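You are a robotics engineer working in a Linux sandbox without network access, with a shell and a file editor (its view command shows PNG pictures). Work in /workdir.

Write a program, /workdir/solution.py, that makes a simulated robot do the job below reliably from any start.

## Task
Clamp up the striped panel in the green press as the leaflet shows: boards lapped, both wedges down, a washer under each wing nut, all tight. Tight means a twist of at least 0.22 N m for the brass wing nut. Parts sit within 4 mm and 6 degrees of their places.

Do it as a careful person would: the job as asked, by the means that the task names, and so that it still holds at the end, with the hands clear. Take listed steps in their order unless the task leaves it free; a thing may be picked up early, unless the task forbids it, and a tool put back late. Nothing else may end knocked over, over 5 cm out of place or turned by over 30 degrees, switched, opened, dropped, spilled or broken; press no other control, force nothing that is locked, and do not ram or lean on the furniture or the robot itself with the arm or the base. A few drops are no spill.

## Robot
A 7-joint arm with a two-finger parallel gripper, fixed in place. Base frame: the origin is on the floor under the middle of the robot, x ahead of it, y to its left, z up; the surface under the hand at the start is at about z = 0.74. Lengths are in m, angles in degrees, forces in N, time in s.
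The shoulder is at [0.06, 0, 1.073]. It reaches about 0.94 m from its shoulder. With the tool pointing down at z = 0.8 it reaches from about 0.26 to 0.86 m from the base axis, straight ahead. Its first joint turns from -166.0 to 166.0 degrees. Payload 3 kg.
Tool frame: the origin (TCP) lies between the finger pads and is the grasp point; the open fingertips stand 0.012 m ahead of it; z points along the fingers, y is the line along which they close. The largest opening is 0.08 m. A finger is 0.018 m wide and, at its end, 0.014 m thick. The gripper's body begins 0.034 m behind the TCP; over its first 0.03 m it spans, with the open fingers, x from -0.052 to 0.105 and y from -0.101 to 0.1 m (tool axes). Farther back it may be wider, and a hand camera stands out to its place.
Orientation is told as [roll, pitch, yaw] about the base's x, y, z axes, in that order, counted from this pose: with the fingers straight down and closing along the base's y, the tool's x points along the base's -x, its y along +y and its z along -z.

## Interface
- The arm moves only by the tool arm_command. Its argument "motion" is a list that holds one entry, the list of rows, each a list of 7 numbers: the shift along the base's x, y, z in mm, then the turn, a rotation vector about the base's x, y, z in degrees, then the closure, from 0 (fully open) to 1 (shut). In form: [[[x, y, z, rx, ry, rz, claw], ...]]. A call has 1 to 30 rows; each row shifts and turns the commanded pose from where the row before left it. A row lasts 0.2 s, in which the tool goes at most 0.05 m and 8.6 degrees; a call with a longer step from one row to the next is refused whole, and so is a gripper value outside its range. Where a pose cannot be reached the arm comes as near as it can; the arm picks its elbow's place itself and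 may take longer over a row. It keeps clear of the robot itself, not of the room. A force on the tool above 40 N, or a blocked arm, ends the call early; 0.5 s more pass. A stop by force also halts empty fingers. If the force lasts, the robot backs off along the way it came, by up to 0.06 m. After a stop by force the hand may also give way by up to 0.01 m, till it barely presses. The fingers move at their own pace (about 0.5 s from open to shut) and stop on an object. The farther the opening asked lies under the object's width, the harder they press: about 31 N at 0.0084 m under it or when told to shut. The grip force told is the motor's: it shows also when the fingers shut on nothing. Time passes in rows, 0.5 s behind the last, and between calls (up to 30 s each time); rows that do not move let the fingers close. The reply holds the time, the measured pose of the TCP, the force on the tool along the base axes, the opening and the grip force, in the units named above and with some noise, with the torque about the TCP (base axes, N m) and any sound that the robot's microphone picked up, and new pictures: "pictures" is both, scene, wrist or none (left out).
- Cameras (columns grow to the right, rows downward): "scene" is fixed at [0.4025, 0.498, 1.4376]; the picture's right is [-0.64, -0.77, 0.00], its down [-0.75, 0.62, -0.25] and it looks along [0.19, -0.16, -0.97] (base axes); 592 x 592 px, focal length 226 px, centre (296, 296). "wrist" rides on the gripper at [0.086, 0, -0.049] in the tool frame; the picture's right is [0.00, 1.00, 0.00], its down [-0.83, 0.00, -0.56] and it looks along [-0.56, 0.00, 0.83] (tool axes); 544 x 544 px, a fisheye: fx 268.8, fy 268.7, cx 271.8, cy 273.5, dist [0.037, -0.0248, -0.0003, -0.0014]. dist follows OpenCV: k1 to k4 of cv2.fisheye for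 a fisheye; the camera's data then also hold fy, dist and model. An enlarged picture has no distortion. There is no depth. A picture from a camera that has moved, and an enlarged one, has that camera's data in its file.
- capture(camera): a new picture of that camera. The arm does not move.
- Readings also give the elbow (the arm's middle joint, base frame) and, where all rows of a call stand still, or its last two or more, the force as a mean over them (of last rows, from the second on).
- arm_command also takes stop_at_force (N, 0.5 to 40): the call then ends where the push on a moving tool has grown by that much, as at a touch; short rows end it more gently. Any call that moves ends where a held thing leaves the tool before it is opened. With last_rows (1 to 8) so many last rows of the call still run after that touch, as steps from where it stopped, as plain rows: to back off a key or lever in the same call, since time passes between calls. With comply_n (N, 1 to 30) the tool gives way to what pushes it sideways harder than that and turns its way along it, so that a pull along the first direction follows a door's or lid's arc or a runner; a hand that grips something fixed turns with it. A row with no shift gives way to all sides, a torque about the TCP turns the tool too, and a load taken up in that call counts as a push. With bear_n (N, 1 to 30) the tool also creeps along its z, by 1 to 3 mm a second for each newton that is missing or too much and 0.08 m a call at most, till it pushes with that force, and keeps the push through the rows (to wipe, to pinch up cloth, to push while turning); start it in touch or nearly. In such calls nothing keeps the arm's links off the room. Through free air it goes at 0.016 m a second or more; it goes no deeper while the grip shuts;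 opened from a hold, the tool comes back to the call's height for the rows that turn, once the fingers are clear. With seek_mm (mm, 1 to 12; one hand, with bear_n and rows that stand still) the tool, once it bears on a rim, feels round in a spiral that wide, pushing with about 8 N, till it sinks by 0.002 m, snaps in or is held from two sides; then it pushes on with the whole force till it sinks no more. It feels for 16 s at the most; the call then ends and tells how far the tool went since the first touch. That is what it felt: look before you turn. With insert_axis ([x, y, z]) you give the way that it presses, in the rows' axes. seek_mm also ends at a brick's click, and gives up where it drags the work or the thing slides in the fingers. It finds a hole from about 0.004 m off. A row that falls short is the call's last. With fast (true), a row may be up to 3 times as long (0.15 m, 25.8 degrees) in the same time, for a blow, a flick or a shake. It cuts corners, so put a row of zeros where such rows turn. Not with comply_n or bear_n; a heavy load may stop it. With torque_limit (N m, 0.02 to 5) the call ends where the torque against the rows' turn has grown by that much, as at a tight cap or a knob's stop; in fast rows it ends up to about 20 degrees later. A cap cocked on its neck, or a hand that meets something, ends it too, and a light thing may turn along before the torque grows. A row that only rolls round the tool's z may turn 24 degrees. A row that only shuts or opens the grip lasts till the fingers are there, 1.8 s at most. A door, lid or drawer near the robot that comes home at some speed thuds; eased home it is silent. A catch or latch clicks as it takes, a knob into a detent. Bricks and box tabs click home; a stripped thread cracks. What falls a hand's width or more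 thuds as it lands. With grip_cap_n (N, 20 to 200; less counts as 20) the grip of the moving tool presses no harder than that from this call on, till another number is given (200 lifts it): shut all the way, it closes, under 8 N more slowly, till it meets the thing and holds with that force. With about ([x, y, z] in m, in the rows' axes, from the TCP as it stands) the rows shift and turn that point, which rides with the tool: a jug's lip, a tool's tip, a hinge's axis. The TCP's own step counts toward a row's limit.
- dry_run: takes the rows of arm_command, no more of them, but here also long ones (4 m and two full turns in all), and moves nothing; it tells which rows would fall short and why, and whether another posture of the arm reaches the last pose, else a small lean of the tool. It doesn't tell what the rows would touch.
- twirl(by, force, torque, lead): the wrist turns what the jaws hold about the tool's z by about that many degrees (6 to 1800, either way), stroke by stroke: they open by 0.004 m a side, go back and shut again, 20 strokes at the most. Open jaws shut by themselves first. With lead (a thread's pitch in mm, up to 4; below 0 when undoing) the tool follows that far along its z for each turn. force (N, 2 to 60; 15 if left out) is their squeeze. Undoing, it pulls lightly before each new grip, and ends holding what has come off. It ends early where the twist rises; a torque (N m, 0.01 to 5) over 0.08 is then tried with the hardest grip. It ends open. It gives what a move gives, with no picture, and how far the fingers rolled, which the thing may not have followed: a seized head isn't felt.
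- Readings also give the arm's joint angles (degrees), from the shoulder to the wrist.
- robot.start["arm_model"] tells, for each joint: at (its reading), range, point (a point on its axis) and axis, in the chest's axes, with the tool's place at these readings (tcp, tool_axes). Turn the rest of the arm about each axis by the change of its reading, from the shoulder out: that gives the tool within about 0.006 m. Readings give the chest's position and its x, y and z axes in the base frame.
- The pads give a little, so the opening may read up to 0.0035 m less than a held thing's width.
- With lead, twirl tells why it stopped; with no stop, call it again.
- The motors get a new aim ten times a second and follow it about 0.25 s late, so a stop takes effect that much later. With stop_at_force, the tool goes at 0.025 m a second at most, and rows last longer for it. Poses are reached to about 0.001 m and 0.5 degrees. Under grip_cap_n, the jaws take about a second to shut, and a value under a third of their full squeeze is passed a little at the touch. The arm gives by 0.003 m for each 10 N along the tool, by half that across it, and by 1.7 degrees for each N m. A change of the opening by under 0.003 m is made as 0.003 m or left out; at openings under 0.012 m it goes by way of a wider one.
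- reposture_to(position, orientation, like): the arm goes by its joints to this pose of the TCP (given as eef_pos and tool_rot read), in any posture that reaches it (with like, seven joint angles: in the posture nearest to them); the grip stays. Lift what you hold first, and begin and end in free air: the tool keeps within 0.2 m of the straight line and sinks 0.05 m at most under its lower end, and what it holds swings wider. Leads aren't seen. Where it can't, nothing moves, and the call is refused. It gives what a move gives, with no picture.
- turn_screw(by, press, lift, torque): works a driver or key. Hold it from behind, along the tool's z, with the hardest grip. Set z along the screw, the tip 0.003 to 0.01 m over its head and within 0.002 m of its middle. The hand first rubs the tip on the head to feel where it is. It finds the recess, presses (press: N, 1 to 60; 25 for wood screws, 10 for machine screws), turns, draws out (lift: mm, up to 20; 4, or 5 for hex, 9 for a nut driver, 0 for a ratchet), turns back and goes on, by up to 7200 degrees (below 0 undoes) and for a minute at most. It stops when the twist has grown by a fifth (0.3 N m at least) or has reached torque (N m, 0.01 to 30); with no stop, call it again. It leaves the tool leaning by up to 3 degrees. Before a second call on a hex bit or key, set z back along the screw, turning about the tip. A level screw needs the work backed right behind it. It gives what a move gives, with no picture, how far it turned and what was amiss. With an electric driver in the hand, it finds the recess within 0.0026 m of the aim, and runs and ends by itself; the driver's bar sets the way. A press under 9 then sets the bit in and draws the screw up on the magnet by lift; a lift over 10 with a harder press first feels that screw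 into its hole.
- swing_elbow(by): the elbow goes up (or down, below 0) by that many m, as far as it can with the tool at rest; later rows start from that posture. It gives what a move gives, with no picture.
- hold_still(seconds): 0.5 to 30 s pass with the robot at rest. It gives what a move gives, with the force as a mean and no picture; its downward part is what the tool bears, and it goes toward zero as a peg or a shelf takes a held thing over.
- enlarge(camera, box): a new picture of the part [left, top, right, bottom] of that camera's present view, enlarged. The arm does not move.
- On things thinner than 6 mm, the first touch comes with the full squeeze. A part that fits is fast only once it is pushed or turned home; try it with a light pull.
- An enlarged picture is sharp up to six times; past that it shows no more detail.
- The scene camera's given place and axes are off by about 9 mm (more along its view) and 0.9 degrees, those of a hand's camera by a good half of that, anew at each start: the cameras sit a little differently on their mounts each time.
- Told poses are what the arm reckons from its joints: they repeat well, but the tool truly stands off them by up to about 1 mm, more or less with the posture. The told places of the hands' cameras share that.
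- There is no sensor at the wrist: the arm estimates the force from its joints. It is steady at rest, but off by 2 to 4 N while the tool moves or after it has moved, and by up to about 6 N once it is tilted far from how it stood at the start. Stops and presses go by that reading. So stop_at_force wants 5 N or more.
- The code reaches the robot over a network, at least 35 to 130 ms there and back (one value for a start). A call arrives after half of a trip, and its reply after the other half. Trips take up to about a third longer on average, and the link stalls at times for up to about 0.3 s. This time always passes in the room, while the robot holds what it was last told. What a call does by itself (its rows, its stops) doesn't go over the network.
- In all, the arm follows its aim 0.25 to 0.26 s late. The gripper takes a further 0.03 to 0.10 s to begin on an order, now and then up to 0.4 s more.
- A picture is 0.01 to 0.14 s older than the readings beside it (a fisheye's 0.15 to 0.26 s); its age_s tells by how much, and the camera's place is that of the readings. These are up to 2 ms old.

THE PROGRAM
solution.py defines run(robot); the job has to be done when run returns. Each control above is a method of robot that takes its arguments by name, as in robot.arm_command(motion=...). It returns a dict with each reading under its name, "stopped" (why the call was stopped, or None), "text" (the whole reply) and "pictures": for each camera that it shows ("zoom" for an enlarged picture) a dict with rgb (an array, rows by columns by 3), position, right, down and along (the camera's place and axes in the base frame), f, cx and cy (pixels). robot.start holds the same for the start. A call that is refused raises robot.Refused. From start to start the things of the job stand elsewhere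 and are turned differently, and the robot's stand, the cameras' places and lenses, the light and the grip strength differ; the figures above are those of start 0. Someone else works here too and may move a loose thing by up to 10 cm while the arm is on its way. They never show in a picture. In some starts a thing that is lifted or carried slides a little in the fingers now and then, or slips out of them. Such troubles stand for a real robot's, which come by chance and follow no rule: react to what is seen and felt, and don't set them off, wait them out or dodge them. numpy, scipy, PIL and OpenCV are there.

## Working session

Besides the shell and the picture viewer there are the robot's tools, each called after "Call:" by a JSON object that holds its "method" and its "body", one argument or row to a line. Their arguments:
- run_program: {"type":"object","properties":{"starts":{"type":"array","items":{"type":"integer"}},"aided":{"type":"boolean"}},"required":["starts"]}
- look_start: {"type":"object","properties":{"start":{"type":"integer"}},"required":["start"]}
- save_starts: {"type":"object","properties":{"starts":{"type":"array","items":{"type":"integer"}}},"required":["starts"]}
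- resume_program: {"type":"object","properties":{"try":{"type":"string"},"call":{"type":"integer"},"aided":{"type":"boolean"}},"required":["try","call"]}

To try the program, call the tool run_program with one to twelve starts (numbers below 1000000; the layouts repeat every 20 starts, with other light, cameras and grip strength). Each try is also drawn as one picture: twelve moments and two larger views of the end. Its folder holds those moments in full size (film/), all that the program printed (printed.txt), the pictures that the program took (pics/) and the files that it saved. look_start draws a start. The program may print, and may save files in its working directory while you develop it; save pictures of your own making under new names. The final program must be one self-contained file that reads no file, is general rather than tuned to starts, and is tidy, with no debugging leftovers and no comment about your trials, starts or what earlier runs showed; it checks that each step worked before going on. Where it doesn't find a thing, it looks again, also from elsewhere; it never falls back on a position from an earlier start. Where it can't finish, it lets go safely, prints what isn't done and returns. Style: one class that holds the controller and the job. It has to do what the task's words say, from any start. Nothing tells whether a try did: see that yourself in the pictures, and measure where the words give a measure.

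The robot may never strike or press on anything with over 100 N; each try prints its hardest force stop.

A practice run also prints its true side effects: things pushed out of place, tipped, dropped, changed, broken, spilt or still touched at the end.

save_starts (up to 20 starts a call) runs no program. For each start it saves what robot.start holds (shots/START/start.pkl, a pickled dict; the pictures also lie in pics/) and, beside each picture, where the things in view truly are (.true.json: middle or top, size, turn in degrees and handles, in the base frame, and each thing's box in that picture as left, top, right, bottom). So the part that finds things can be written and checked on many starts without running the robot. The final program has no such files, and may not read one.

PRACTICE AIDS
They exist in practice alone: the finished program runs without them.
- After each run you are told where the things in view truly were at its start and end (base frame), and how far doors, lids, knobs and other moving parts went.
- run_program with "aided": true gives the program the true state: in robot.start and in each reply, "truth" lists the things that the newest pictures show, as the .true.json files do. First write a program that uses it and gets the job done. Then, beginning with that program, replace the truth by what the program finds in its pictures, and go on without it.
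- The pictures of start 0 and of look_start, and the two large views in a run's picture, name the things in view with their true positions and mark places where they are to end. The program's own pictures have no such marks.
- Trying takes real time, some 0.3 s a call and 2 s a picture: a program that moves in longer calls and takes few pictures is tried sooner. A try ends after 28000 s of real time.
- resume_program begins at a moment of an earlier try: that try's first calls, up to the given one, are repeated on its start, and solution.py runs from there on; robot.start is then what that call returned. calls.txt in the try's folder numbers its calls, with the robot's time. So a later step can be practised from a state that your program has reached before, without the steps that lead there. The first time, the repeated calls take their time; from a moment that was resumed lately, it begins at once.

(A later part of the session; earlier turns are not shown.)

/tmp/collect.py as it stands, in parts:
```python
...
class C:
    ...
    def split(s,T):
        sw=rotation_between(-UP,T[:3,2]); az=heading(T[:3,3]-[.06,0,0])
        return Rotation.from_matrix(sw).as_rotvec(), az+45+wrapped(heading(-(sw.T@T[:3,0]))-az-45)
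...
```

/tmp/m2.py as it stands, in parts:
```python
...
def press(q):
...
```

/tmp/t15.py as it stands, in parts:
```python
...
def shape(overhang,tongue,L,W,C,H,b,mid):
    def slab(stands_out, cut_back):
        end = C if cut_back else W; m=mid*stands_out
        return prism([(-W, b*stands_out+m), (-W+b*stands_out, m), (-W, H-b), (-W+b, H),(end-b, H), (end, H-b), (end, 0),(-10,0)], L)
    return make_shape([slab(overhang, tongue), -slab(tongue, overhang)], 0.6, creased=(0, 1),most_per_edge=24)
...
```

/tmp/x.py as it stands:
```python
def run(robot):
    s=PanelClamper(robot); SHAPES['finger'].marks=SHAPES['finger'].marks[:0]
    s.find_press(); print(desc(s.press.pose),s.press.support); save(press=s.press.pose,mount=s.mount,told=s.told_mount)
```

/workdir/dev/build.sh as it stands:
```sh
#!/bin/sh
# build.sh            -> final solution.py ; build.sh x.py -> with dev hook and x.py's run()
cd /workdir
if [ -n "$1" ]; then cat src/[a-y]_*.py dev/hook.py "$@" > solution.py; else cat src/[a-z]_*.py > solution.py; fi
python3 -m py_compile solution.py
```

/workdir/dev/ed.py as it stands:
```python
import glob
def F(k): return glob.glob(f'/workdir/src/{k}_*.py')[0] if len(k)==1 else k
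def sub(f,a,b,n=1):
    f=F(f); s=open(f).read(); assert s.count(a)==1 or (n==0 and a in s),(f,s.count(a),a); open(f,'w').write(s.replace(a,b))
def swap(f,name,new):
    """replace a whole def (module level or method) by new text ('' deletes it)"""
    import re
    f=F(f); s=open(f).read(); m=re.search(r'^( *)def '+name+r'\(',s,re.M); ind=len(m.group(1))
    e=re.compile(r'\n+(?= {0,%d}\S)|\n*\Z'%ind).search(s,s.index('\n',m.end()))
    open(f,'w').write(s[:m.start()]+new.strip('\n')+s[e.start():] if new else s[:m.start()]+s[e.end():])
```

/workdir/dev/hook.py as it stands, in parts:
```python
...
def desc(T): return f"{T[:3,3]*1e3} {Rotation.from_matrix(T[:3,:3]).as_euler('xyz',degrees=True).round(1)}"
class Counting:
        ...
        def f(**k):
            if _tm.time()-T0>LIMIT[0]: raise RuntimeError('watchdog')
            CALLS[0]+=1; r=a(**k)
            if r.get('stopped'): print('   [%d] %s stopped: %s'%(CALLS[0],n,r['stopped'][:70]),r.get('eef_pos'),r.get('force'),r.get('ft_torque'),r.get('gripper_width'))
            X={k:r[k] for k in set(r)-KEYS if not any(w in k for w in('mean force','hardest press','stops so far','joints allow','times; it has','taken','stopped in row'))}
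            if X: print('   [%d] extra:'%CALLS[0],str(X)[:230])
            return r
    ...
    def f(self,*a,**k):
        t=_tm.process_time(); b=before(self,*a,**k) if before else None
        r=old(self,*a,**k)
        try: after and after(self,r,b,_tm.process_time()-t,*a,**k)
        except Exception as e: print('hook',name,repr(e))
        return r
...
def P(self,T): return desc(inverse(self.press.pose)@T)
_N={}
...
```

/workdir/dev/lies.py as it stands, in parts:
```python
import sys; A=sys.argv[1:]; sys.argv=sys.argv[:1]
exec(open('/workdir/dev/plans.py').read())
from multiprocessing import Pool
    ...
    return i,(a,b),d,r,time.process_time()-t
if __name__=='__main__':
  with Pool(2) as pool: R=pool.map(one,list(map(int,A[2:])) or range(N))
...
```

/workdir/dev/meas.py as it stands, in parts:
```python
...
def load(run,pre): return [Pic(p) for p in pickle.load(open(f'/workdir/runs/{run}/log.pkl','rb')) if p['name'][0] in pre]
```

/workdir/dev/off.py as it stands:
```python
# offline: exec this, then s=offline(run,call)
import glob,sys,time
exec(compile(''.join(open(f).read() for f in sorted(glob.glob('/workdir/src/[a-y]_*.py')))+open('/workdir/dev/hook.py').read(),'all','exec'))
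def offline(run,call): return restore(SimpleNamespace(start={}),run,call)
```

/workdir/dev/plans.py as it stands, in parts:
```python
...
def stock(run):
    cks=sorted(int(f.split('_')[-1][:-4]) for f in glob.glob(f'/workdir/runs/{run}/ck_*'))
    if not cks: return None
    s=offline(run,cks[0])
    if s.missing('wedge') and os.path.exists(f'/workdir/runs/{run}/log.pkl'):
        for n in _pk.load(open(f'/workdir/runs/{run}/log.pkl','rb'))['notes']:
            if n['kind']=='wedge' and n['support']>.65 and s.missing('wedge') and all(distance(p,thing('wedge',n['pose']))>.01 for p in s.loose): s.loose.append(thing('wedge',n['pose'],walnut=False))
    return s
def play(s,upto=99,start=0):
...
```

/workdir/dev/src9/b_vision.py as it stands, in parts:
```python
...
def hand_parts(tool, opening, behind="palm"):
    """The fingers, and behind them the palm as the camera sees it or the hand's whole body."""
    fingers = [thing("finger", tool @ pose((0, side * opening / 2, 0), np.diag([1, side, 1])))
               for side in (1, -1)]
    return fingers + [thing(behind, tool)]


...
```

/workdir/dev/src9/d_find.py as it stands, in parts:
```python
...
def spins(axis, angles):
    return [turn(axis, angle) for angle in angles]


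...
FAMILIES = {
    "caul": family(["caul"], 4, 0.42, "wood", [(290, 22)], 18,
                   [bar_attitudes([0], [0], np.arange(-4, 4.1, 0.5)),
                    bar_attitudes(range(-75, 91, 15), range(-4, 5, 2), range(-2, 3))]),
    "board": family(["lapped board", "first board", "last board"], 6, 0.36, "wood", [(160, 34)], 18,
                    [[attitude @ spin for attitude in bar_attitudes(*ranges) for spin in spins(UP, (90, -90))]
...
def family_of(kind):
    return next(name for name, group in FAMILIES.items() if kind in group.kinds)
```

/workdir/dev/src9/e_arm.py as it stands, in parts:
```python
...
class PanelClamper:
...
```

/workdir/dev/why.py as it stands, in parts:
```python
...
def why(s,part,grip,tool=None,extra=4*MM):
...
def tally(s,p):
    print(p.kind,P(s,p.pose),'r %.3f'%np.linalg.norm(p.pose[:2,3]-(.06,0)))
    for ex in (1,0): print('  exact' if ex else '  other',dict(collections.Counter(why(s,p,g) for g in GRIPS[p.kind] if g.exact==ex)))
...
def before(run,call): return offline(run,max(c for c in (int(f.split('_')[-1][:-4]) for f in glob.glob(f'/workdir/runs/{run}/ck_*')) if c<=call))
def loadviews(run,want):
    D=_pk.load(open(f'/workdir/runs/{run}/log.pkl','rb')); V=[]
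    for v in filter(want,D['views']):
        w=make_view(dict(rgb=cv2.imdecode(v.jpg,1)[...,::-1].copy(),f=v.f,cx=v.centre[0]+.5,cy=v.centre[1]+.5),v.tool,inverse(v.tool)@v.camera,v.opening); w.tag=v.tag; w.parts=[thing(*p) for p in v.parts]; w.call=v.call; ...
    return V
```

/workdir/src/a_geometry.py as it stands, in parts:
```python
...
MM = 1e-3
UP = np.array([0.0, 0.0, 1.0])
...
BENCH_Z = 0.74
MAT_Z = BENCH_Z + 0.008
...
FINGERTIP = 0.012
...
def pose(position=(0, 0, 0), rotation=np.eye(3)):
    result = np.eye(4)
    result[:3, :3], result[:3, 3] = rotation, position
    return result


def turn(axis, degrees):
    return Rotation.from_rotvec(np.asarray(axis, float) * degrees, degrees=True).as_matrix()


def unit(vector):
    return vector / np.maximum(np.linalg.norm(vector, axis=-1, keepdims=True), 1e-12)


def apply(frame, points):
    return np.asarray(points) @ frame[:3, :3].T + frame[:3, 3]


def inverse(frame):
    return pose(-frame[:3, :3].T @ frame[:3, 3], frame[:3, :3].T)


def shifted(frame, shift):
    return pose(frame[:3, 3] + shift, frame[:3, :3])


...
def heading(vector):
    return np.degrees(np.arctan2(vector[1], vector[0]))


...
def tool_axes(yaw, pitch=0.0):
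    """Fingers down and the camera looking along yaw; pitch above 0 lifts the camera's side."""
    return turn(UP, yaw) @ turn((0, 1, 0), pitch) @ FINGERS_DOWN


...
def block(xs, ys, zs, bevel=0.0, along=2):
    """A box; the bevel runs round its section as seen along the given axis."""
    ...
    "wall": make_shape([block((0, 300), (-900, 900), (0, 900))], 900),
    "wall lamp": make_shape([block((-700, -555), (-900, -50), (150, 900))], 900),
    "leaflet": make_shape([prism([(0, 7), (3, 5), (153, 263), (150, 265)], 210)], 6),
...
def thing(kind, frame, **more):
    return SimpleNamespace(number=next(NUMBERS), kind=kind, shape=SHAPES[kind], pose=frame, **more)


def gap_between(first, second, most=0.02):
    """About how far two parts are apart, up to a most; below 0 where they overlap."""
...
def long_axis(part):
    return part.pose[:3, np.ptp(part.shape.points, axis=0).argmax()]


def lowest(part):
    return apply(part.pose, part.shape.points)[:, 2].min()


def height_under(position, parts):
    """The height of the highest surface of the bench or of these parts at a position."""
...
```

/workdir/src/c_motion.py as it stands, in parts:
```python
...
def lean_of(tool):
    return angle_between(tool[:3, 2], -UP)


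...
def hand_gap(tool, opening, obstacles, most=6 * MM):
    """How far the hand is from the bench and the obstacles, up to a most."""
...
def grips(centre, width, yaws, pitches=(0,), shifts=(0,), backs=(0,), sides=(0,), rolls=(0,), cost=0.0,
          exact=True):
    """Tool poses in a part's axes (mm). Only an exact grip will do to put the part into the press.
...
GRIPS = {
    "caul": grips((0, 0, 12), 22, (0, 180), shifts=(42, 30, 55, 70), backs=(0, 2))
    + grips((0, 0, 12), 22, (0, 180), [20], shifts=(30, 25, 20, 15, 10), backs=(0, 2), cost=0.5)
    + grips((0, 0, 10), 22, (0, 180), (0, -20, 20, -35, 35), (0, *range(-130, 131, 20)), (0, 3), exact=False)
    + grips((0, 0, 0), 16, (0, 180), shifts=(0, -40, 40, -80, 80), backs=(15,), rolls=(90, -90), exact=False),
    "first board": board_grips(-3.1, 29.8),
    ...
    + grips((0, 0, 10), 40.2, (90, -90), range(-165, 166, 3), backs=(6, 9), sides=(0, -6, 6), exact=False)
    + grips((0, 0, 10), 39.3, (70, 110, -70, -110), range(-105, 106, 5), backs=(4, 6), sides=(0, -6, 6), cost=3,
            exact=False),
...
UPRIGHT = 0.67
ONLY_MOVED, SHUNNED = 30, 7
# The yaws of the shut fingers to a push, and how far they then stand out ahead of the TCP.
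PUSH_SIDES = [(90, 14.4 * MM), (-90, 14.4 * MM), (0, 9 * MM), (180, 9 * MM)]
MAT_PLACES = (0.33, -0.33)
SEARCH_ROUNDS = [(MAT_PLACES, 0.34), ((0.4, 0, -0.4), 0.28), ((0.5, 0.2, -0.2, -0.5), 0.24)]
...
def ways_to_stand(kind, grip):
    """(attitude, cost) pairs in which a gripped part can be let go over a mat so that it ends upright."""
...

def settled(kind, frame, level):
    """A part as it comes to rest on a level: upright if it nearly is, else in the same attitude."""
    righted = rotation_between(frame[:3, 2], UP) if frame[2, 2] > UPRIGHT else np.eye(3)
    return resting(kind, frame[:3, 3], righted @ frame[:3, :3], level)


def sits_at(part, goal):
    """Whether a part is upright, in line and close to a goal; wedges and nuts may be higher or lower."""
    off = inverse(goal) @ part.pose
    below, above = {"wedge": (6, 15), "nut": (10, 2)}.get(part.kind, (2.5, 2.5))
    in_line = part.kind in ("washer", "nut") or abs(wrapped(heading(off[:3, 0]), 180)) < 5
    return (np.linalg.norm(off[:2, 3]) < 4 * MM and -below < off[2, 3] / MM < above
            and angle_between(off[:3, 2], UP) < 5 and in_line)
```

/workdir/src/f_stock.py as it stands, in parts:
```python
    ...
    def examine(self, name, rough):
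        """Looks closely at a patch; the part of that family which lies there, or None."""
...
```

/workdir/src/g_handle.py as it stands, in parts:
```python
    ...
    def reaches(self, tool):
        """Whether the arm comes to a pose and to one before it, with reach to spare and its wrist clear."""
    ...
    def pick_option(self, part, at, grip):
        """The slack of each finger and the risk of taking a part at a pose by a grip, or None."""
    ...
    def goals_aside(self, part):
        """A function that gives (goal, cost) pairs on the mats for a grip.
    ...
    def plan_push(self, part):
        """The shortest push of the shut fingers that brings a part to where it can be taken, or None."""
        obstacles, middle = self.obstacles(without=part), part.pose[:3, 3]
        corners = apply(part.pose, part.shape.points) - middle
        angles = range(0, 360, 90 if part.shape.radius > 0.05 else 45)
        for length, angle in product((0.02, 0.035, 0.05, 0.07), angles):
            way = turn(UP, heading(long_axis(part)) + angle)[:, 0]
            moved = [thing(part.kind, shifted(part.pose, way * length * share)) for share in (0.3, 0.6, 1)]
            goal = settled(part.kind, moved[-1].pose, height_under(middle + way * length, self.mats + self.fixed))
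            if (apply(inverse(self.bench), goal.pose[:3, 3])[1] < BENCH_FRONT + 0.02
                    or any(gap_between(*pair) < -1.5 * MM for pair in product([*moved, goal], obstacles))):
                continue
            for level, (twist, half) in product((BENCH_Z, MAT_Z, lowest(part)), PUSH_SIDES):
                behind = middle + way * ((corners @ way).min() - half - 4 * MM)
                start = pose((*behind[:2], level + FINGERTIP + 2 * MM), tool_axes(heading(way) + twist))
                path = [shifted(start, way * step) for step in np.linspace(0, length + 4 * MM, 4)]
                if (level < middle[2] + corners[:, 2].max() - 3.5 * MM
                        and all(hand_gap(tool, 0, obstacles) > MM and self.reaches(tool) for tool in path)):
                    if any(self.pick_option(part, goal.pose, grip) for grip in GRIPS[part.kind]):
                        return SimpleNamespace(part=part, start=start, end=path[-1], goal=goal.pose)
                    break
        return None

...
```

```bash
cd /workdir && cat > dev/cross.py <<'EOF'
import sys; A=sys.argv[1:]; sys.argv=sys.argv[:1]
exec(open('/workdir/dev/plans.py').read())
from multiprocessing import Pool
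L={}
for r in sorted(glob.glob('/workdir/runs/0[23][0-9]_*')):
    r=os.path.basename(r)
    if r[:3] in('028','029','030','031','032','034','037','038','039','040'):
        try: s=stock(r)
        except Exception: continue
        if s and len(s.loose)==20 and not s.placed and len(s.mats)==2: L[int(r[9:])%20]=r
def fresh(k):
    s=stock(L[k])
    for a,v in dict(failed_picks=[],false_patches=[]).items(): setattr(s,a,v)
    if not any(f.kind=='wall lamp' for f in s.furniture): s.furniture.append(thing('wall lamp',s.bench))
    return s
def one(ij):
    i,j=ij; s,o=fresh(i),fresh(j); C=o.bench@inverse(s.bench)
    for p in s.loose+s.furniture+[s.press]: p.pose=C@p.pose
    s.bench,s.chest,s.arm=o.bench,o.chest,o.arm
    return i,j,play(s)
if __name__=='__main__':
  if not A:
    for k in sorted(L):
        s=fresh(k); sh=apply(s.chest,s.arm['point'][0]); R=collections.defaultdict(list)
        for p in s.loose: R[family_of(p.kind)].append(np.linalg.norm(p.pose[:2,3]-sh[:2]))
        print(k,L[k],(apply(inverse(s.bench),sh)*1e3).round(),' '.join('%s %.2f-%.2f'%(n,min(R[n]),max(R[n])) for n in FAMILIES))
  else:
    g=np.random.default_rng(int(A[1])); pairs=[(i,j) for i in L for j in L]; g.shuffle(pairs)
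    with Pool(2) as pool:
        for i,j,r in pool.imap(one,[eval(a) for a in A[2:]] or pairs[:int(A[0])]):
            if ':' in r or A[2:]: print(i,j,r if A[2:] else [w[0]+w[w.index(':'):] for w in r.split() if ':' in w],flush=True)
EOF
python3 dev/cross.py
```

```text
1 037_start101 [ 187. -406.  333.] caul 0.40-0.48 board 0.63-0.77 washer 0.46-0.57 nut 0.36-0.43 wedge 0.43-0.53
2 030_start42 [  71. -412.  333.] caul 0.43-0.49 board 0.50-0.72 washer 0.55-0.64 nut 0.39-0.52 wedge 0.43-0.49
3 037_start103 [  76. -427.  333.] caul 0.45-0.52 board 0.49-0.71 washer 0.57-0.67 nut 0.42-0.52 wedge 0.43-0.47
4 028_start24 [ 159. -373.  333.] caul 0.34-0.39 board 0.60-0.79 washer 0.44-0.54 nut 0.33-0.41 wedge 0.42-0.71
6 037_start106 [ 129. -413.  333.] caul 0.42-0.46 board 0.56-0.73 washer 0.51-0.62 nut 0.26-0.48 wedge 0.45-0.46
7 030_start47 [ 171. -394.  333.] caul 0.38-0.43 board 0.61-0.75 washer 0.47-0.58 nut 0.35-0.44 wedge 0.48-0.52
8 037_start108 [ 189. -495.  333.] caul 0.49-0.51 board 0.69-0.82 washer 0.56-0.66 nut 0.32-0.65 wedge 0.53-0.60
9 030_start49 [ 139. -470.  333.] caul 0.47-0.51 board 0.61-0.80 washer 0.55-0.66 nut 0.42-0.52 wedge 0.49-0.52
10 034_start70 [ 104. -496.  333.] caul 0.49-0.54 board 0.56-0.78 washer 0.59-0.69 nut 0.46-0.55 wedge 0.45-0.50
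12 037_start112 [  86. -563.  333.] caul 0.57-0.62 board 0.60-0.85 washer 0.66-0.77 nut 0.47-0.80 wedge 0.46-0.59
13 034_start73 [  75. -413.  333.] caul 0.42-0.49 board 0.55-0.74 washer 0.55-0.64 nut 0.47-0.52 wedge 0.42-0.45
14 037_start114 [ 139. -428.  333.] caul 0.43-0.47 board 0.57-0.74 washer 0.52-0.62 nut 0.36-0.48 wedge 0.47-0.49
15 037_start115 [ 214. -447.  333.] caul 0.45-0.47 board 0.66-0.80 washer 0.51-0.62 nut 0.37-0.47 wedge 0.49-0.53
16 037_start116 [ 204. -392.  333.] caul 0.39-0.40 board 0.62-0.85 washer 0.45-0.56 nut 0.34-0.41 wedge 0.48-0.53
17 037_start117 [ 124. -392.  333.] caul 0.37-0.43 board 0.53-0.79 washer 0.48-0.58 nut 0.40-0.45 wedge 0.35-0.46
18 030_start58 [ 138. -480.  333.] caul 0.46-0.51 board 0.64-0.77 washer 0.56-0.67 nut 0.42-0.52 wedge 0.45-0.51
19 037_start119 [ 125. -376.  333.] caul 0.38-0.43 board 0.54-0.71 washer 0.48-0.58 nut 0.37-0.54 wedge 0.44-0.50
```

```bash
cd /workdir && (timeout 2400 python3 dev/cross.py 90 1 > /tmp/cross.txt 2>&1 &) ; sleep 570; cat /tmp/cross.txt
```

```text
17 16 ['l:THERE']
6 17 ['n:THERE']
6 19 ['n:THERE']
6 16 ['n:THERE']
6 15 ['n:THERE']
10 15 ['d:THERE']
```

```bash
cd /workdir && sleep 200; cat /tmp/cross.txt; pgrep -f cross.py | wc -l; cat > /tmp/t.py <<'EOF'
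import sys; sys.argv=sys.argv[:1]; __name__='x'
exec(open('/workdir/dev/cross.py').read())
def make(i,j):
    s,o=fresh(i),fresh(j); C=o.bench@inverse(s.bench)
    for p in s.loose+s.furniture+[s.press]: p.pose=C@p.pose
    s.bench,s.chest,s.arm=o.bench,o.chest,o.arm; return s
for i,j in((17,16),(6,17),(10,15)):
    s=make(i,j); print(play(s)); tally(s,s.wanted)
EOF
python3 /tmp/t.py
```

```text
17 16 ['l:THERE']
6 17 ['n:THERE']
6 19 ['n:THERE']
6 16 ['n:THERE']
6 15 ['n:THERE']
10 15 ['d:THERE']
4
c16 c16 f3 l7 l7 l:THERE IS NO WA l l7 w w[c6 r1.2 l17 t0 d0] c c[c8 r0.7 l20 t0 d0] w2 w2 w2 w2 n n n[c8 r2.1 l11 t0 d2] n[c3 r0.0 l0 t0 d0]Traceback (most recent call last):
  File "/tmp/t.py", line 8, in <module>
    s=make(i,j); print(play(s)); tally(s,s.wanted)
                                 ~~~~~^^^^^^^^^^^^
  File "<string>", line 17, in tally
AttributeError: 'NoneType' object has no attribute 'kind'
```

```bash
cd /workdir && cat /tmp/cross.txt | tail -n +7; pkill -f cross.py; cat > /tmp/t.py <<'EOF'
import sys; sys.argv=sys.argv[:1]; __name__='x'
exec(open('/workdir/dev/cross.py').read())
def make(i,j):
    s,o=fresh(i),fresh(j); C=o.bench@inverse(s.bench)
    for p in s.loose+s.furniture+[s.press]: p.pose=C@p.pose
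    s.bench,s.chest,s.arm=o.bench,o.chest,o.arm; return s
old=PanelClamper.make_handy
def mh(s,parts):
    try: return old(s,parts)
    except Mishap:
        with contextlib.redirect_stdout(sys.__stdout__): tally(s,parts[0])
        raise
PanelClamper.make_handy=mh
for i,j in((17,16),(10,15)): print(play(make(i,j),8))
GRIPS['nut']+=grips((0,0,7),39.5,(90,-90),range(-165,166,5),backs=(9,),sides=(0,-6,6),cost=4,exact=False)
for j in (6,17,19,16,15,4): print(play(make(6,j),20,16))
EOF
python3 /tmp/t.py | cut -c1-220
```

```text
lapped board [-453.54  145.46   -3.92] [ -5.1  -2.4 -26.5] r 0.850
  exact {'reach': 6}
  other {'reach': 226, 'finger/mat': 8, 'finger/bench': 6, 'body/bench': 2}
c16 c16 f3 l7 l7 l:THERE IS NO WA l l7
lapped board [-446.09   56.69   -8.36] [  0.1 -28.5   0.3] r 0.830
  exact {'finger/bench': 6}
  other {'finger/bench': 242}
c16 c16 f[c7 r0.0 l0 t0 d0]3 l7 l7 l[c3 r0.0 l0 t0 d0]:THERE IS NO WA l l7
n n n[c5 r0.0 l0 t0 d0]r2.4 n[c47 r2.5 l12 t123 d0][c30 r2.9 l27 t44 d6]
n n n[c5 r0.0 l0 t0 d0]r2.4 n[c49 r1.7 l17 t123 d0][c30 r2.9 l27 t44 d6]
n n n[c5 r0.0 l0 t0 d0]r2.4 n[c49 r2.0 l22 t123 d0][c29 r2.9 l27 t40 d1]
n n n[c5 r0.0 l0 t0 d0]r2.4 n[c50 r2.3 l27 t123 d0][c42 r1.1 l1 t123 d0][c42 r1.1 l1 t123 d0][c42 r1.1 l1 t123 d0][c42 r1.1 l1 t123 d0]:THE NUT DOES N
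n n n[c5 r0.0 l0 t0 d0]r2.4 n[c49 r1.7 l17 t123 d0][c41 r1.1 l1 t123 d0][c41 r1.1 l1 t123 d0][c41 r1.1 l1 t123 d0][c41 r1.1 l1 t123 d0]:THE NUT DOES N
n n n[c5 r0.0 l0 t0 d0]r2.4 n[c50 r2.3 l27 t123 d0][c42 r1.1 l1 t123 d0][c42 r1.1 l1 t123 d0][c42 r1.1 l1 t123 d0][c42 r1.1 l1 t123 d0]:THE NUT DOES N
```

```bash
cd /workdir && python3 - <<'EOF'
exec(open('/workdir/dev/ed.py').read())
sub('c','''    + grips((0, 0, 10), 39.3,''','''    + grips((0, 0, 7), 39.5, (90, -90), range(-165, 166, 5), backs=(9,), sides=(0, -6, 6), cost=6, exact=False)
    + grips((0, 0, 10), 39.3,''')
sub('c','''# The yaws of the shut fingers to a push, and how far they then stand out ahead of the TCP.
PUSH_SIDES = [(90, 14.4 * MM), (-90, 14.4 * MM), (0, 9 * MM), (180, 9 * MM)]
''','')
sub('c','ONLY_MOVED, SHUNNED = 30, 7','ONLY_MOVED, SHUNNED = 50, 7')
sub('c','''def settled(''','''def behind(part, way, axes, level):
    """The tool's pose with the shut fingers just over a level, ready to push a part along a way."""
    tips = block((-9, 9), (-14.4, 14.4), (0, 12)) * MM @ axes.T
    corners = part.shape.points @ part.pose[:3, :3].T
    place = part.pose[:3, 3] + way * ((corners @ way).min() - (tips @ way).max() - 4 * MM)
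    return pose((*place[:2], level + 2 * MM - tips[:, 2].min()), axes)


def settled(''')
sub('g','''        corners = apply(part.pose, part.shape.points) - middle
        angles =''','''        top = apply(part.pose, part.shape.points)[:, 2].max()
        levels = [level for level in (BENCH_Z, MAT_Z, lowest(part)) if level < top - 3.5 * MM]
        leans = spins(unit(np.cross(middle, UP)), (0, 15 if np.hypot(*middle[:2]) > 0.6 else -20))
        angles =''')
sub('g','''            for level, (twist, half) in product((BENCH_Z, MAT_Z, lowest(part)), PUSH_SIDES):
                behind = middle + way * ((corners @ way).min() - half - 4 * MM)
                start = pose((*behind[:2], level + FINGERTIP + 2 * MM), tool_axes(heading(way) + twist))
                path = [shifted(start, way * step) for step in np.linspace(0, length + 4 * MM, 4)]
                if (level < middle[2] + corners[:, 2].max() - 3.5 * MM
                        and all(hand_gap(tool, 0, obstacles) > MM and self.reaches(tool) for tool in path)):
''','''            for lean, level, twist in product(leans, levels, (90, -90, 0, 180)):
                start = behind(part, way, lean @ tool_axes(heading(way) + twist), level)
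                path = [shifted(start, way * step) for step in np.linspace(0, length + 4 * MM, 4)]
                if all(hand_gap(tool, 0, obstacles) > MM and self.reaches(tool) for tool in path):
''')
EOF
grep -n FINGERTIP src/*; cat > dev/mk.py <<'EOF'
import sys; sys.argv=sys.argv[:1]; __name__='x'
exec(open('/workdir/dev/cross.py').read())
def make(i,j):
    s,o=fresh(i),fresh(j); C=o.bench@inverse(s.bench)
    for p in s.loose+s.furniture+[s.press]: p.pose=C@p.pose
    s.bench,s.chest,s.arm=o.bench,o.chest,o.arm; return s
EOF
cat > /tmp/t.py <<'EOF'
exec(open('/workdir/dev/mk.py').read())
for i,j in((17,16),(10,15)): print(play(make(i,j),8))
for j in (16,15,4): print(play(make(6,j),20,16))
EOF
python3 /tmp/t.py | cut -c1-220
```

```text
src/a_geometry.py:28:FINGERTIP = 0.012
c16 c16 f3 l7 l7 l:THERE IS NO WA l l7
c16 c16 f[c7 r0.0 l0 t0 d0]3 l7 l7 l[c3 r0.0 l0 t0 d0]:THERE IS NO WA l l7
n n n[c5 r0.0 l0 t0 d0]r2.4 n[c72 r2.3 l27 t123 d0][c62 r1.1 l1 t123 d0][c62 r1.1 l1 t123 d0][c62 r1.1 l1 t123 d0][c62 r1.1 l1 t123 d0]:THE NUT DOES N
n n n[c5 r0.0 l0 t0 d0]r2.4 n[c71 r1.7 l17 t123 d0][c61 r1.1 l1 t123 d0][c61 r1.1 l1 t123 d0][c61 r1.1 l1 t123 d0][c61 r1.1 l1 t123 d0]:THE NUT DOES N
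n n n[c5 r0.0 l0 t0 d0]r2.4 n[c72 r2.3 l27 t123 d0][c62 r1.1 l1 t123 d0][c62 r1.1 l1 t123 d0][c62 r1.1 l1 t123 d0][c62 r1.1 l1 t123 d0]:THE NUT DOES N
```

```bash
cd /workdir && sed -i '/^FINGERTIP = /d' src/a_geometry.py && cat > /tmp/t.py <<'EOF'
exec(open('/workdir/dev/mk.py').read())
s=make(6,16); play(s,20,16); p=[q for q in s.loose if q.kind=='nut'][0]; tally(s,p); print(lowest(p)-MAT_Z,[m.pose[2,3]-MAT_Z for m in s.mats])
gf=s.goals_aside(p)
for g in GRIPS['nut']:
    if lean_of(p.pose@g.pose)<=60 and ways_to_stand('nut',g):
        o=s.pick_option(p,p.pose,g); w=why(s,p,g)
        if w!='finger/bench': print(desc(g.pose),w,o,len(ways_to_stand('nut',g)),'%.2f'%(min(map(lowest,hand_parts(p.pose@g.pose,g.width+.004)))*1e3-MAT_Z*1e3),o and len(list(islice(gf(g),48))))
EOF
python3 /tmp/t.py | cut -c1-220 | awk '$0!~/ -[1-9]\.[0-9][0-9] None$/' | head -40
```

```text
nut [417.11 -61.77   0.14] [123.3   0.9 -93.7] r 0.393
  exact {'lean': 12}
  other {'lean': 2068, 'finger/mat': 374, 'finger/bench': 192, 'body/bench': 14, 'body/mat': 6, 'body/caul': 7, 'reach': 15, 'reach2': 17, 'ok': 101}
0.0 [np.float64(0.0), np.float64(0.0)]
[0.   7.92 6.96] [-180.  -66.  -90.] finger/mat None 5 -0.76 None
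[ 0.   10.66  8.18] [-180.  -66.  -90.] body/bench None 5 0.86 None
[0.   7.75 6.55] [-180.  -69.  -90.] finger/mat None 5 -0.93 None
[ 0.   10.55  7.62] [-180.  -69.  -90.] body/bench None 5 0.82 None
[ 0.   10.41  7.07] [-180.  -72.  -90.] body/bench None 5 0.79 None
[ 0.   10.25  6.53] [-180.  -75.  -90.] body/bench None 5 0.77 None
[ 0.   10.05  6.  ] [-180.  -78.  -90.] body/bench None 5 0.77 None
[0.   9.83 5.48] [-180.  -81.  -90.] body/bench None 5 0.77 None
[0.   9.58 4.97] [-180.  -84.  -90.] body/bench None 5 0.79 None
[0.   9.3  4.48] [-180.  -87.  -90.] body/mat None 5 0.82 None
[0. 9. 4.] [ 90. -90.   0.] body/caul None 5 0.85 None
[0.   8.67 3.54] [ -0. -87.  90.] body/caul None 5 0.91 None
[0.   8.32 3.09] [ -0. -84.  90.] reach None 3 0.97 None
[0.   7.95 2.67] [ -0. -81.  90.] reach None 2 1.04 None
[0.   8.69 7.67] [ -0. -75.  90.] finger/mat None 1 -0.66 None
[-0.    9.83  5.48] [180.  81.  90.] ok (0.0032, np.float64(3.6592999491519995)) 2 0.77 34
[-0.   10.05  6.  ] [180.  78.  90.] body/caul None 3 0.77 None
[-0.   10.25  6.53] [180.  75.  90.] body/caul None 5 0.77 None
[-0.   10.41  7.07] [180.  72.  90.] body/caul None 5 0.79 None
[-0.    7.75  6.55] [180.  69.  90.] finger/mat None 5 -0.93 None
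[-0.   10.55  7.62] [180.  69.  90.] body/mat None 5 0.82 None
[-0.    7.92  6.96] [180.  66.  90.] finger/mat None 5 -0.76 None
[-0.   10.66  8.18] [180.  66.  90.] body/mat None 5 0.86 None
[ 0.   10.69  5.37] [-180.  -65.  -90.] body/bench None 5 2.53 None
[ 0.   10.51  4.44] [-180.  -70.  -90.] body/bench None 5 2.46 None
[ 0.   10.25  3.53] [-180.  -75.  -90.] body/bench None 5 2.43 None
[0.   9.91 2.65] [-180.  -80.  -90.] body/bench None 5 2.42 None
[0.   9.49 1.81] [-180.  -85.  -90.] body/mat None 5 2.45 None
[0. 9. 7.] [ 90. -90.   0.] finger/mat None 5 -0.79 None
[0. 9. 1.] [ 90. -90.   0.] body/caul None 5 2.51 None
[0.   8.97 6.22] [  0. -85.  90.] finger/mat None 5 -0.25 None
[0.   8.44 0.24] [  0. -85.  90.] reach None 3 2.60 None
[0.   8.86 5.44] [ -0. -80.  90.] finger/mat None 2 0.35 None
[ 0.   10.25 10.47] [ -0. -75.  90.] finger/mat None 2 -0.89 None
[-0.    9.91  2.65] [-180.   80.   90.] ok (0.005, np.float64(2.073506764349495)) 2 2.42 34
[-0.   10.25  3.53] [180.  75.  90.] body/caul None 4 2.43 None
```

```bash
cd /workdir && cat > /tmp/t.py <<'EOF'
exec(open('/workdir/dev/mk.py').read())
s=make(6,16); play(s,20,16); p=[q for q in s.loose if q.kind=='nut'][0]
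gf=s.goals_aside(p)
for g in GRIPS['nut']:
    if lean_of(p.pose@g.pose)<=60 and ways_to_stand('nut',g) and s.pick_option(p,p.pose,g):
        print(desc(g.pose),g.cost)
        c=collections.Counter()
        for goal,cost in gf(g):
            T=shifted(goal@g.pose,UP*.006); w=why(s,p,g,T,.006)
            c[(w,round(lean_of(T)),round(heading((inverse(s.bench)@T)[:3,2])/90),int(np.sign(apply(inverse(s.bench),T[:3,3])[0])))]+=1
        print(dict(c))
EOF
python3 /tmp/t.py | cut -c1-600 | head -8
```

```text
[-0.    9.83  5.48] [180.  81.  90.] 7.7
{('body/caul', 39, 1, 1): 1, ('reach2', 39, 2, 1): 3, ('body/caul', 39, 0, 1): 2, ('reach2', 39, 1, 1): 2, ('body/caul', 37, 1, 1): 1, ('body/washer bars', 39, -1, 1): 3, ('reach2', 37, 2, 1): 3, ('finger/wedge', 39, -2, -1): 1, ('body/caul', 37, 0, 1): 2, ('reach2', 37, 1, 1): 2, ('finger/wedge', 39, 1, -1): 1, ('body/caul', 37, -1, 1): 3, ('finger/wedge', 37, -2, -1): 1, ('body/first board', 39, -1, -1): 1, ('body/last board', 39, 0, -1): 1, ('finger/wedge', 37, 1, -1): 1, ('finger/wedge', 39, -1, -1): 1, ('body/first board', 37, -1, -1): 1, ('body/lapped board', 39, 1, -1): 1, ('body/last b
[-0.    9.91  2.65] [-180.   80.   90.] 13.666666666666666
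{('body/caul', 38, 1, 1): 1, ('reach2', 38, 2, 1): 3, ('body/caul', 38, 0, 1): 2, ('reach2', 38, 1, 1): 2, ('body/caul', 36, 1, 1): 1, ('body/washer bars', 38, -1, 1): 3, ('reach2', 36, 2, 1): 3, ('finger/wedge', 38, -2, -1): 1, ('body/caul', 36, 0, 1): 2, ('reach2', 36, 1, 1): 2, ('finger/wedge', 38, 1, -1): 1, ('body/caul', 36, -1, 1): 3, ('finger/wedge', 36, -2, -1): 1, ('body/first board', 38, -1, -1): 1, ('body/last board', 38, 0, -1): 1, ('finger/wedge', 36, 1, -1): 1, ('finger/wedge', 38, -1, -1): 1, ('body/first board', 36, -1, -1): 1, ('body/lapped board', 38, 1, -1): 1, ('body/last b
```

```bash
cd /workdir && python3 dev/cross.py 0 0 6,16 6,15 6,4 16,16 | cut -c1-260; cat > /tmp/t.py <<'EOF'
exec(open('/workdir/dev/mk.py').read())
old=PanelClamper.plan_push
def pp(self,part):
  with contextlib.redirect_stdout(sys.__stdout__):
    obstacles, middle = self.obstacles(without=part), part.pose[:3, 3]
    print(P(self,part.pose),[P(self,m.pose) for m in self.mats][1])
    leans = spins(unit(np.cross(middle, UP)), (0, 15))
    for length, angle in product((0.02,0.05,), range(0,360,90)):
        way = turn(UP, heading(long_axis(part)) + angle)[:, 0]
        moved = [thing(part.kind, shifted(part.pose, way * length * share)) for share in (0.3, 0.6, 1)]
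        goal = settled(part.kind, moved[-1].pose, height_under(middle + way * length, self.mats + self.fixed))
        hit={b.kind for a,b in product([*moved, goal], obstacles) if gap_between(a,b)<-.0015}
        print(length,(self.bench[:2,:2].T@way[:2]).round(1),hit or [why(self,part,SimpleNamespace(width=0),behind(part,way,l@tool_axes(heading(way)+t),MAT_Z),0) for l in leans for t in(90,-90,0,180)],any(self.pick_option(part, goal.pose, grip) for grip in GRIPS[part.kind]))
  return old(self,part)
PanelClamper.plan_push=pp
for i,j in((17,16),(10,15)): print(play(make(i,j),6))
EOF
python3 /tmp/t.py | cut -c1-200
```

```text
6 16 c16 c16 f[c7 r0.0 l1 t0 d0]3 l7 l7 l7 l7 l7 w w[c5 r0.4 l13 t0 d0] c c w2 w2 w2 w2 n n n[c3 r0.0 l0 t0 d0] n[c69 r2.3 l27 t123 d0][c26 r2.9 l27 t40 d4]
6 15 c16 c16 f[c7 r0.0 l1 t0 d0]3 l7 l7 l[c7 r1.2 l15 t0 d0]7 l7 l7 w w[c5 r0.4 l13 t0 d0] c c w2 w2 w2 w2 n n n[c3 r0.0 l0 t0 d0] n[c68 r1.7 l17 t123 d0][c26 r2.9 l27 t44 d0]
6 4 c16 c16 f[c7 r0.0 l1 t0 d0]3r1.9 l7 l7 l7 l7 l7 w w[c5 r0.4 l13 t0 d0] c c w2 w2 w2 w2 n n n[c3 r0.0 l0 t0 d0] n[c70 r2.3 l27 t123 d0][c25 r3.9 l48 t38 d0]
16 16 c16 c16 f3 l7 l7 l[c10 r0.8 l25 t2 d0]7 l7 l7 w w[c8 r1.7 l50 t0 d0] c c[c8 r0.0 l0 t0 d0] w2 w2 w2 w2 n n n[c3 r0.0 l0 t0 d0] n[c59 r0.9 l1 t124 d0][c26 r2.7 l28 t40 d4]
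[-453.54  145.46   -3.92] [ -5.1  -2.4 -26.5] [-325.18  -16.94  -11.71] [-0.   0.   0.8]
0.02 [0.5 0.9] {'mat'} False
0.02 [-0.9  0.5] ['reach', 'reach', 'reach', 'reach', 'ok', 'ok', 'ok', 'reach2'] False
0.02 [-0.5 -0.9] {'mat'} False
0.02 [ 0.9 -0.5] ['reach', 'reach', 'reach', 'reach', 'reach', 'reach', 'reach', 'reach'] False
0.05 [0.5 0.9] {'mat'} False
0.05 [-0.9  0.5] ['reach', 'reach', 'reach', 'reach', 'ok', 'ok', 'ok', 'reach2'] False
0.05 [-0.5 -0.9] {'mat'} False
0.05 [ 0.9 -0.5] ['reach', 'reach', 'reach', 'reach', 'reach', 'reach', 'reach', 'reach'] True
c16 c16 f3 l7 l7 l:THERE IS NO WA
[-446.09   56.69   -8.36] [  0.1 -28.5   0.3] [-312.69  -13.32  -12.18] [-0.1 -0.1 -1. ]
0.02 [-0.  1.] {'mat'} False
0.02 [-1. -0.] ['reach', 'reach', 'reach', 'reach', 'ok', 'ok', 'ok', 'reach'] False
0.02 [ 0. -1.] {'mat'} False
0.02 [1. 0.] {'mat'} True
0.05 [-0.  1.] {'mat'} False
0.05 [-1. -0.] ['reach', 'reach', 'reach', 'reach', 'ok', 'ok', 'ok', 'reach'] False
0.05 [ 0. -1.] {'mat'} True
0.05 [1. 0.] {'mat'} True
[-446.09   56.69   -8.36] [  0.1 -28.5   0.3] [-312.69  -13.32  -12.18] [-0.1 -0.1 -1. ]
0.02 [-0.  1.] {'mat'} False
0.02 [-1. -0.] ['reach', 'reach', 'reach', 'reach', 'ok', 'ok', 'ok', 'reach'] False
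0.02 [ 0. -1.] {'mat'} False
0.02 [1. 0.] {'mat'} True
0.05 [-0.  1.] {'mat'} False
0.05 [-1. -0.] ['reach', 'reach', 'reach', 'reach', 'ok', 'ok', 'ok', 'reach'] False
0.05 [ 0. -1.] {'mat'} True
0.05 [1. 0.] {'mat'} True
c16 c16 f[c7 r0.0 l0 t0 d0]3 l7 l7 l[c3 r0.0 l0 t0 d0]:THERE IS NO WA
```

```bash
cd /workdir && cat > /tmp/t.py <<'EOF'
exec(open('/workdir/dev/mk.py').read())
for k,(m,w) in {'lapped board':(-3.1,29.8),'first board':(-3.1,29.8),'last board':(0,36)}.items():
    GRIPS[k]+=grips((m,0,12.8),w,(90,-90),(0,-15,15),(0,-30,30,-60,60),(0,2),rolls=(-10,10),cost=6,exact=False)
for i,j in((17,16),(10,15),(10,12),(17,12),(3,12),(16,12),(12,16)): print(play(make(i,j),8))
EOF
python3 /tmp/t.py | cut -c1-200
```

```text
c16 c16 f3 l7 l7 l:THERE IS NO WA l l7
c16 c16 f[c7 r0.0 l0 t0 d0]3 l7 l7 l[c3 r0.0 l0 t0 d0]:THERE IS NO WA l l7
c16 c16 f[c7 r0.0 l0 t0 d0]3 l7 l7 l[c2 r0.0 l0 t0 d0]:THERE IS NO WA l l7
c16 c16 f3 l7 l7 l:THERE IS NO WA l l7
c16 c16 f[c11 r0.7 l15 t8 d0]3 l7 l7 l[push [-35.  -0.]][c13 r1.7 l18 t0 d0]7 l7 l7
c16 c16 f3 l7 l7 l:THERE IS NO WA l l7
c16 c16 f[c7 r0.1 l0 t0 d0]3r1.9 l7 l7 l7r2.2 l7 l7
```

```bash
cd /workdir && python3 - <<'EOF'
exec(open('/workdir/dev/ed.py').read())
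sub('c','(-14.4, 14.4), (0, 12))','(-14.4, 14.4), (-4, 12))')
sub('g','(0, 15 if np.hypot(*middle[:2]) > 0.6 else -20))','(0, 15, 35) if np.hypot(*middle[:2]) > 0.6 else (0, -20))')
EOF
python3 dev/cross.py 0 0 17,16 17,12 16,12 10,10 3,3 9,9 | cut -c1-260
```

```text
17 16 c16 c16 f3 l7 l7 l[push [ 45. -23.]][c8 r0.8 l0 t0 d0]7 l7 l7 w w[c6 r1.2 l17 t0 d0] c c[c8 r0.7 l20 t0 d0] w2 w2 w2 w2 n n n[c8 r2.1 l11 t0 d2] n[c3 r0.0 l0 t0 d0]
17 12 c16 c16 f3 l7 l7 l:THERE IS NO WA l l7 w w[c7 r1.2 l17 t0 d0] c c w2 w2 w2 w2 n n n[c7 r2.1 l11 t0 d2] n[c3 r0.0 l0 t0 d0]
16 12 c16 c16 f3 l7 l7 l:THERE IS NO WA l l7 w w[c8 r1.5 l45 t0 d0] c c[c7 r0.0 l0 t0 d0] w2 w2 w2 w2 n n n[c3 r0.0 l0 t0 d0] n[c59 r0.9 l1 t124 d0][c24 r3.9 l52 t36 d0]
10 10 c16 c16 f[c6 r0.0 l0 t0 d0]3 l7 l7 l[push [-20.  -0.]]7r1.9 l7 l7 w w c c w2 w2 w2 w2 n n n n[c2 r0.0 l0 t0 d0]
3 3 c16 c16 f[c10 r0.7 l15 t8 d0]3 l7 l7 l7 l7 l7 w w c c w2 w2 w2 w2 n n n n[c3 r0.3 l9 t0 d0]
9 9 c16 c16 f[c7 r0.0 l0 t0 d0]3 l7 l7 l[c7 r0.5 l15 t0 d0]7 l7 l7 w w c c[c6 r0.0 l1 t0 d0] w2 w2 w2 w2 n n n n[c2 r0.0 l0 t0 d0]
```

```bash
cd /workdir && cat > /tmp/t.py <<'EOF'
exec(open('/workdir/dev/why.py').read())
s=before('037_start101',350); V=loadviews('037_start101',lambda v:v.tag=='board22')
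n=[n for n in _pk.load(open('runs/037_start101/log.pkl','rb'))['notes'] if n['tag']=='board22'][0]
print(len(V)); V=V if len(V)==3 else loadviews('037_start101',lambda v:354<=v.call<=359)
s.look_round=lambda *a,**k:V
p=s.examine('board',n['rough']); print(_N['levels'],sits_at(p,s.press.pose@pose((.03987,0,.0233))))
EOF
python3 /tmp/t.py; cat dev/smoke.py dev/full.py; sh dev/build.sh dev/smoke.py
```

```text
3
[323] board0 lapped board W [35.31 -0.87 23.57] [  -0.2   -0.4 -177.3] sup 0.64  cpu 4.4 
[np.float64(0.76), np.float64(0.777), np.float64(0.789), np.float64(0.79)] False
def run(robot):
    s=PanelClamper(Counting(robot)); LIMIT[0]=520; quietly(s,s.work)
def run(robot):
    s=PanelClamper(Counting(robot)); quietly(s,s.work)
```

Call:
{"method": "run_program", "body": {
  "starts": [97]
}}

```text
start 97: the program ran to its end; ended at 314 s after 215 calls; force stops 0; side effects: none; picture: runs/038_start97/film.png
truly, at the start (base frame, m): walnut edge board middle [0.59, -0.039, 0.755], turned -138.0 degrees; pale lapped board middle [0.849, 0.019, 0.755], turned -162.0 degrees; walnut lapped board middle [0.581, 0.158, 0.755], turned -44.0 degrees; pale lapped board middle [0.675, -0.029, 0.755], turned -134.0 degrees; walnut lapped board middle [0.72, 0.016, 0.755], turned -134.0 degrees; pale edge board middle [0.631, 0.109, 0.755], turned -44.0 degrees; beech wedge middle [0.521, 0.061, 0.774], turned -94.0 degrees; beech wedge middle [0.41, 0.057, 0.752], turned 26.0 degrees; oak caul middle [0.254, -0.316, 0.756], turned -43.0 degrees; thick washer middle [0.127, -0.48, 0.758], turned -133.0 degrees; oak caul middle [0.221, -0.351, 0.756], turned -43.0 degrees; thick washer middle [0.156, -0.507, 0.758], turned -133.0 degrees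; oak caul middle [0.188, -0.386, 0.756], turned -43.0 degrees; thick washer middle [0.185, -0.534, 0.758], turned -133.0 degrees; oak caul middle [0.155, -0.421, 0.756], turned -43.0 degrees; thick washer middle [0.214, -0.561, 0.758], turned -133.0 degrees
truly, at the end (base frame, m): walnut edge board middle [0.481, -0.136, 0.783], turned -136.0 degrees; pale lapped board middle [0.849, 0.019, 0.755], turned -162.0 degrees; walnut lapped board middle [0.581, 0.158, 0.755], turned -44.0 degrees; pale lapped board middle [0.675, -0.029, 0.755], turned -134.0 degrees; walnut lapped board middle [0.72, 0.016, 0.755], turned -134.0 degrees; pale edge board middle [0.631, 0.109, 0.755], turned -44.0 degrees; beech wedge middle [0.521, 0.061, 0.774], turned -94.0 degrees; beech wedge middle [0.41, 0.057, 0.752], turned 26.0 degrees; oak caul middle [0.254, -0.316, 0.756], turned -43.0 degrees; oak caul middle [0.221, -0.351, 0.756], turned -43.0 degrees; oak caul middle [0.462, -0.234, 0.768], turned 44.0 degrees; oak caul middle [0.384, -0.154, 0.768], turned 44.0 degrees; thick washer middle [0.214, -0.561, 0.758], turned -133.0 degrees; panel press middle [0.422, -0.193, 0.781], turned -136.0 degrees; lapped parts board middle [0.643, 0.047, 0.744], turned -134.0 degrees; clamped panel leaflet middle [0.694, -0.35, 0.873], turned -141.0 degrees
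failed tries 0 | RuntimeError: watchdog | == call 215 t=314 cpu=39 real=522 end
```

```bash
cd /workdir && sh dev/build.sh dev/full.py
```

```text
(no output)
```

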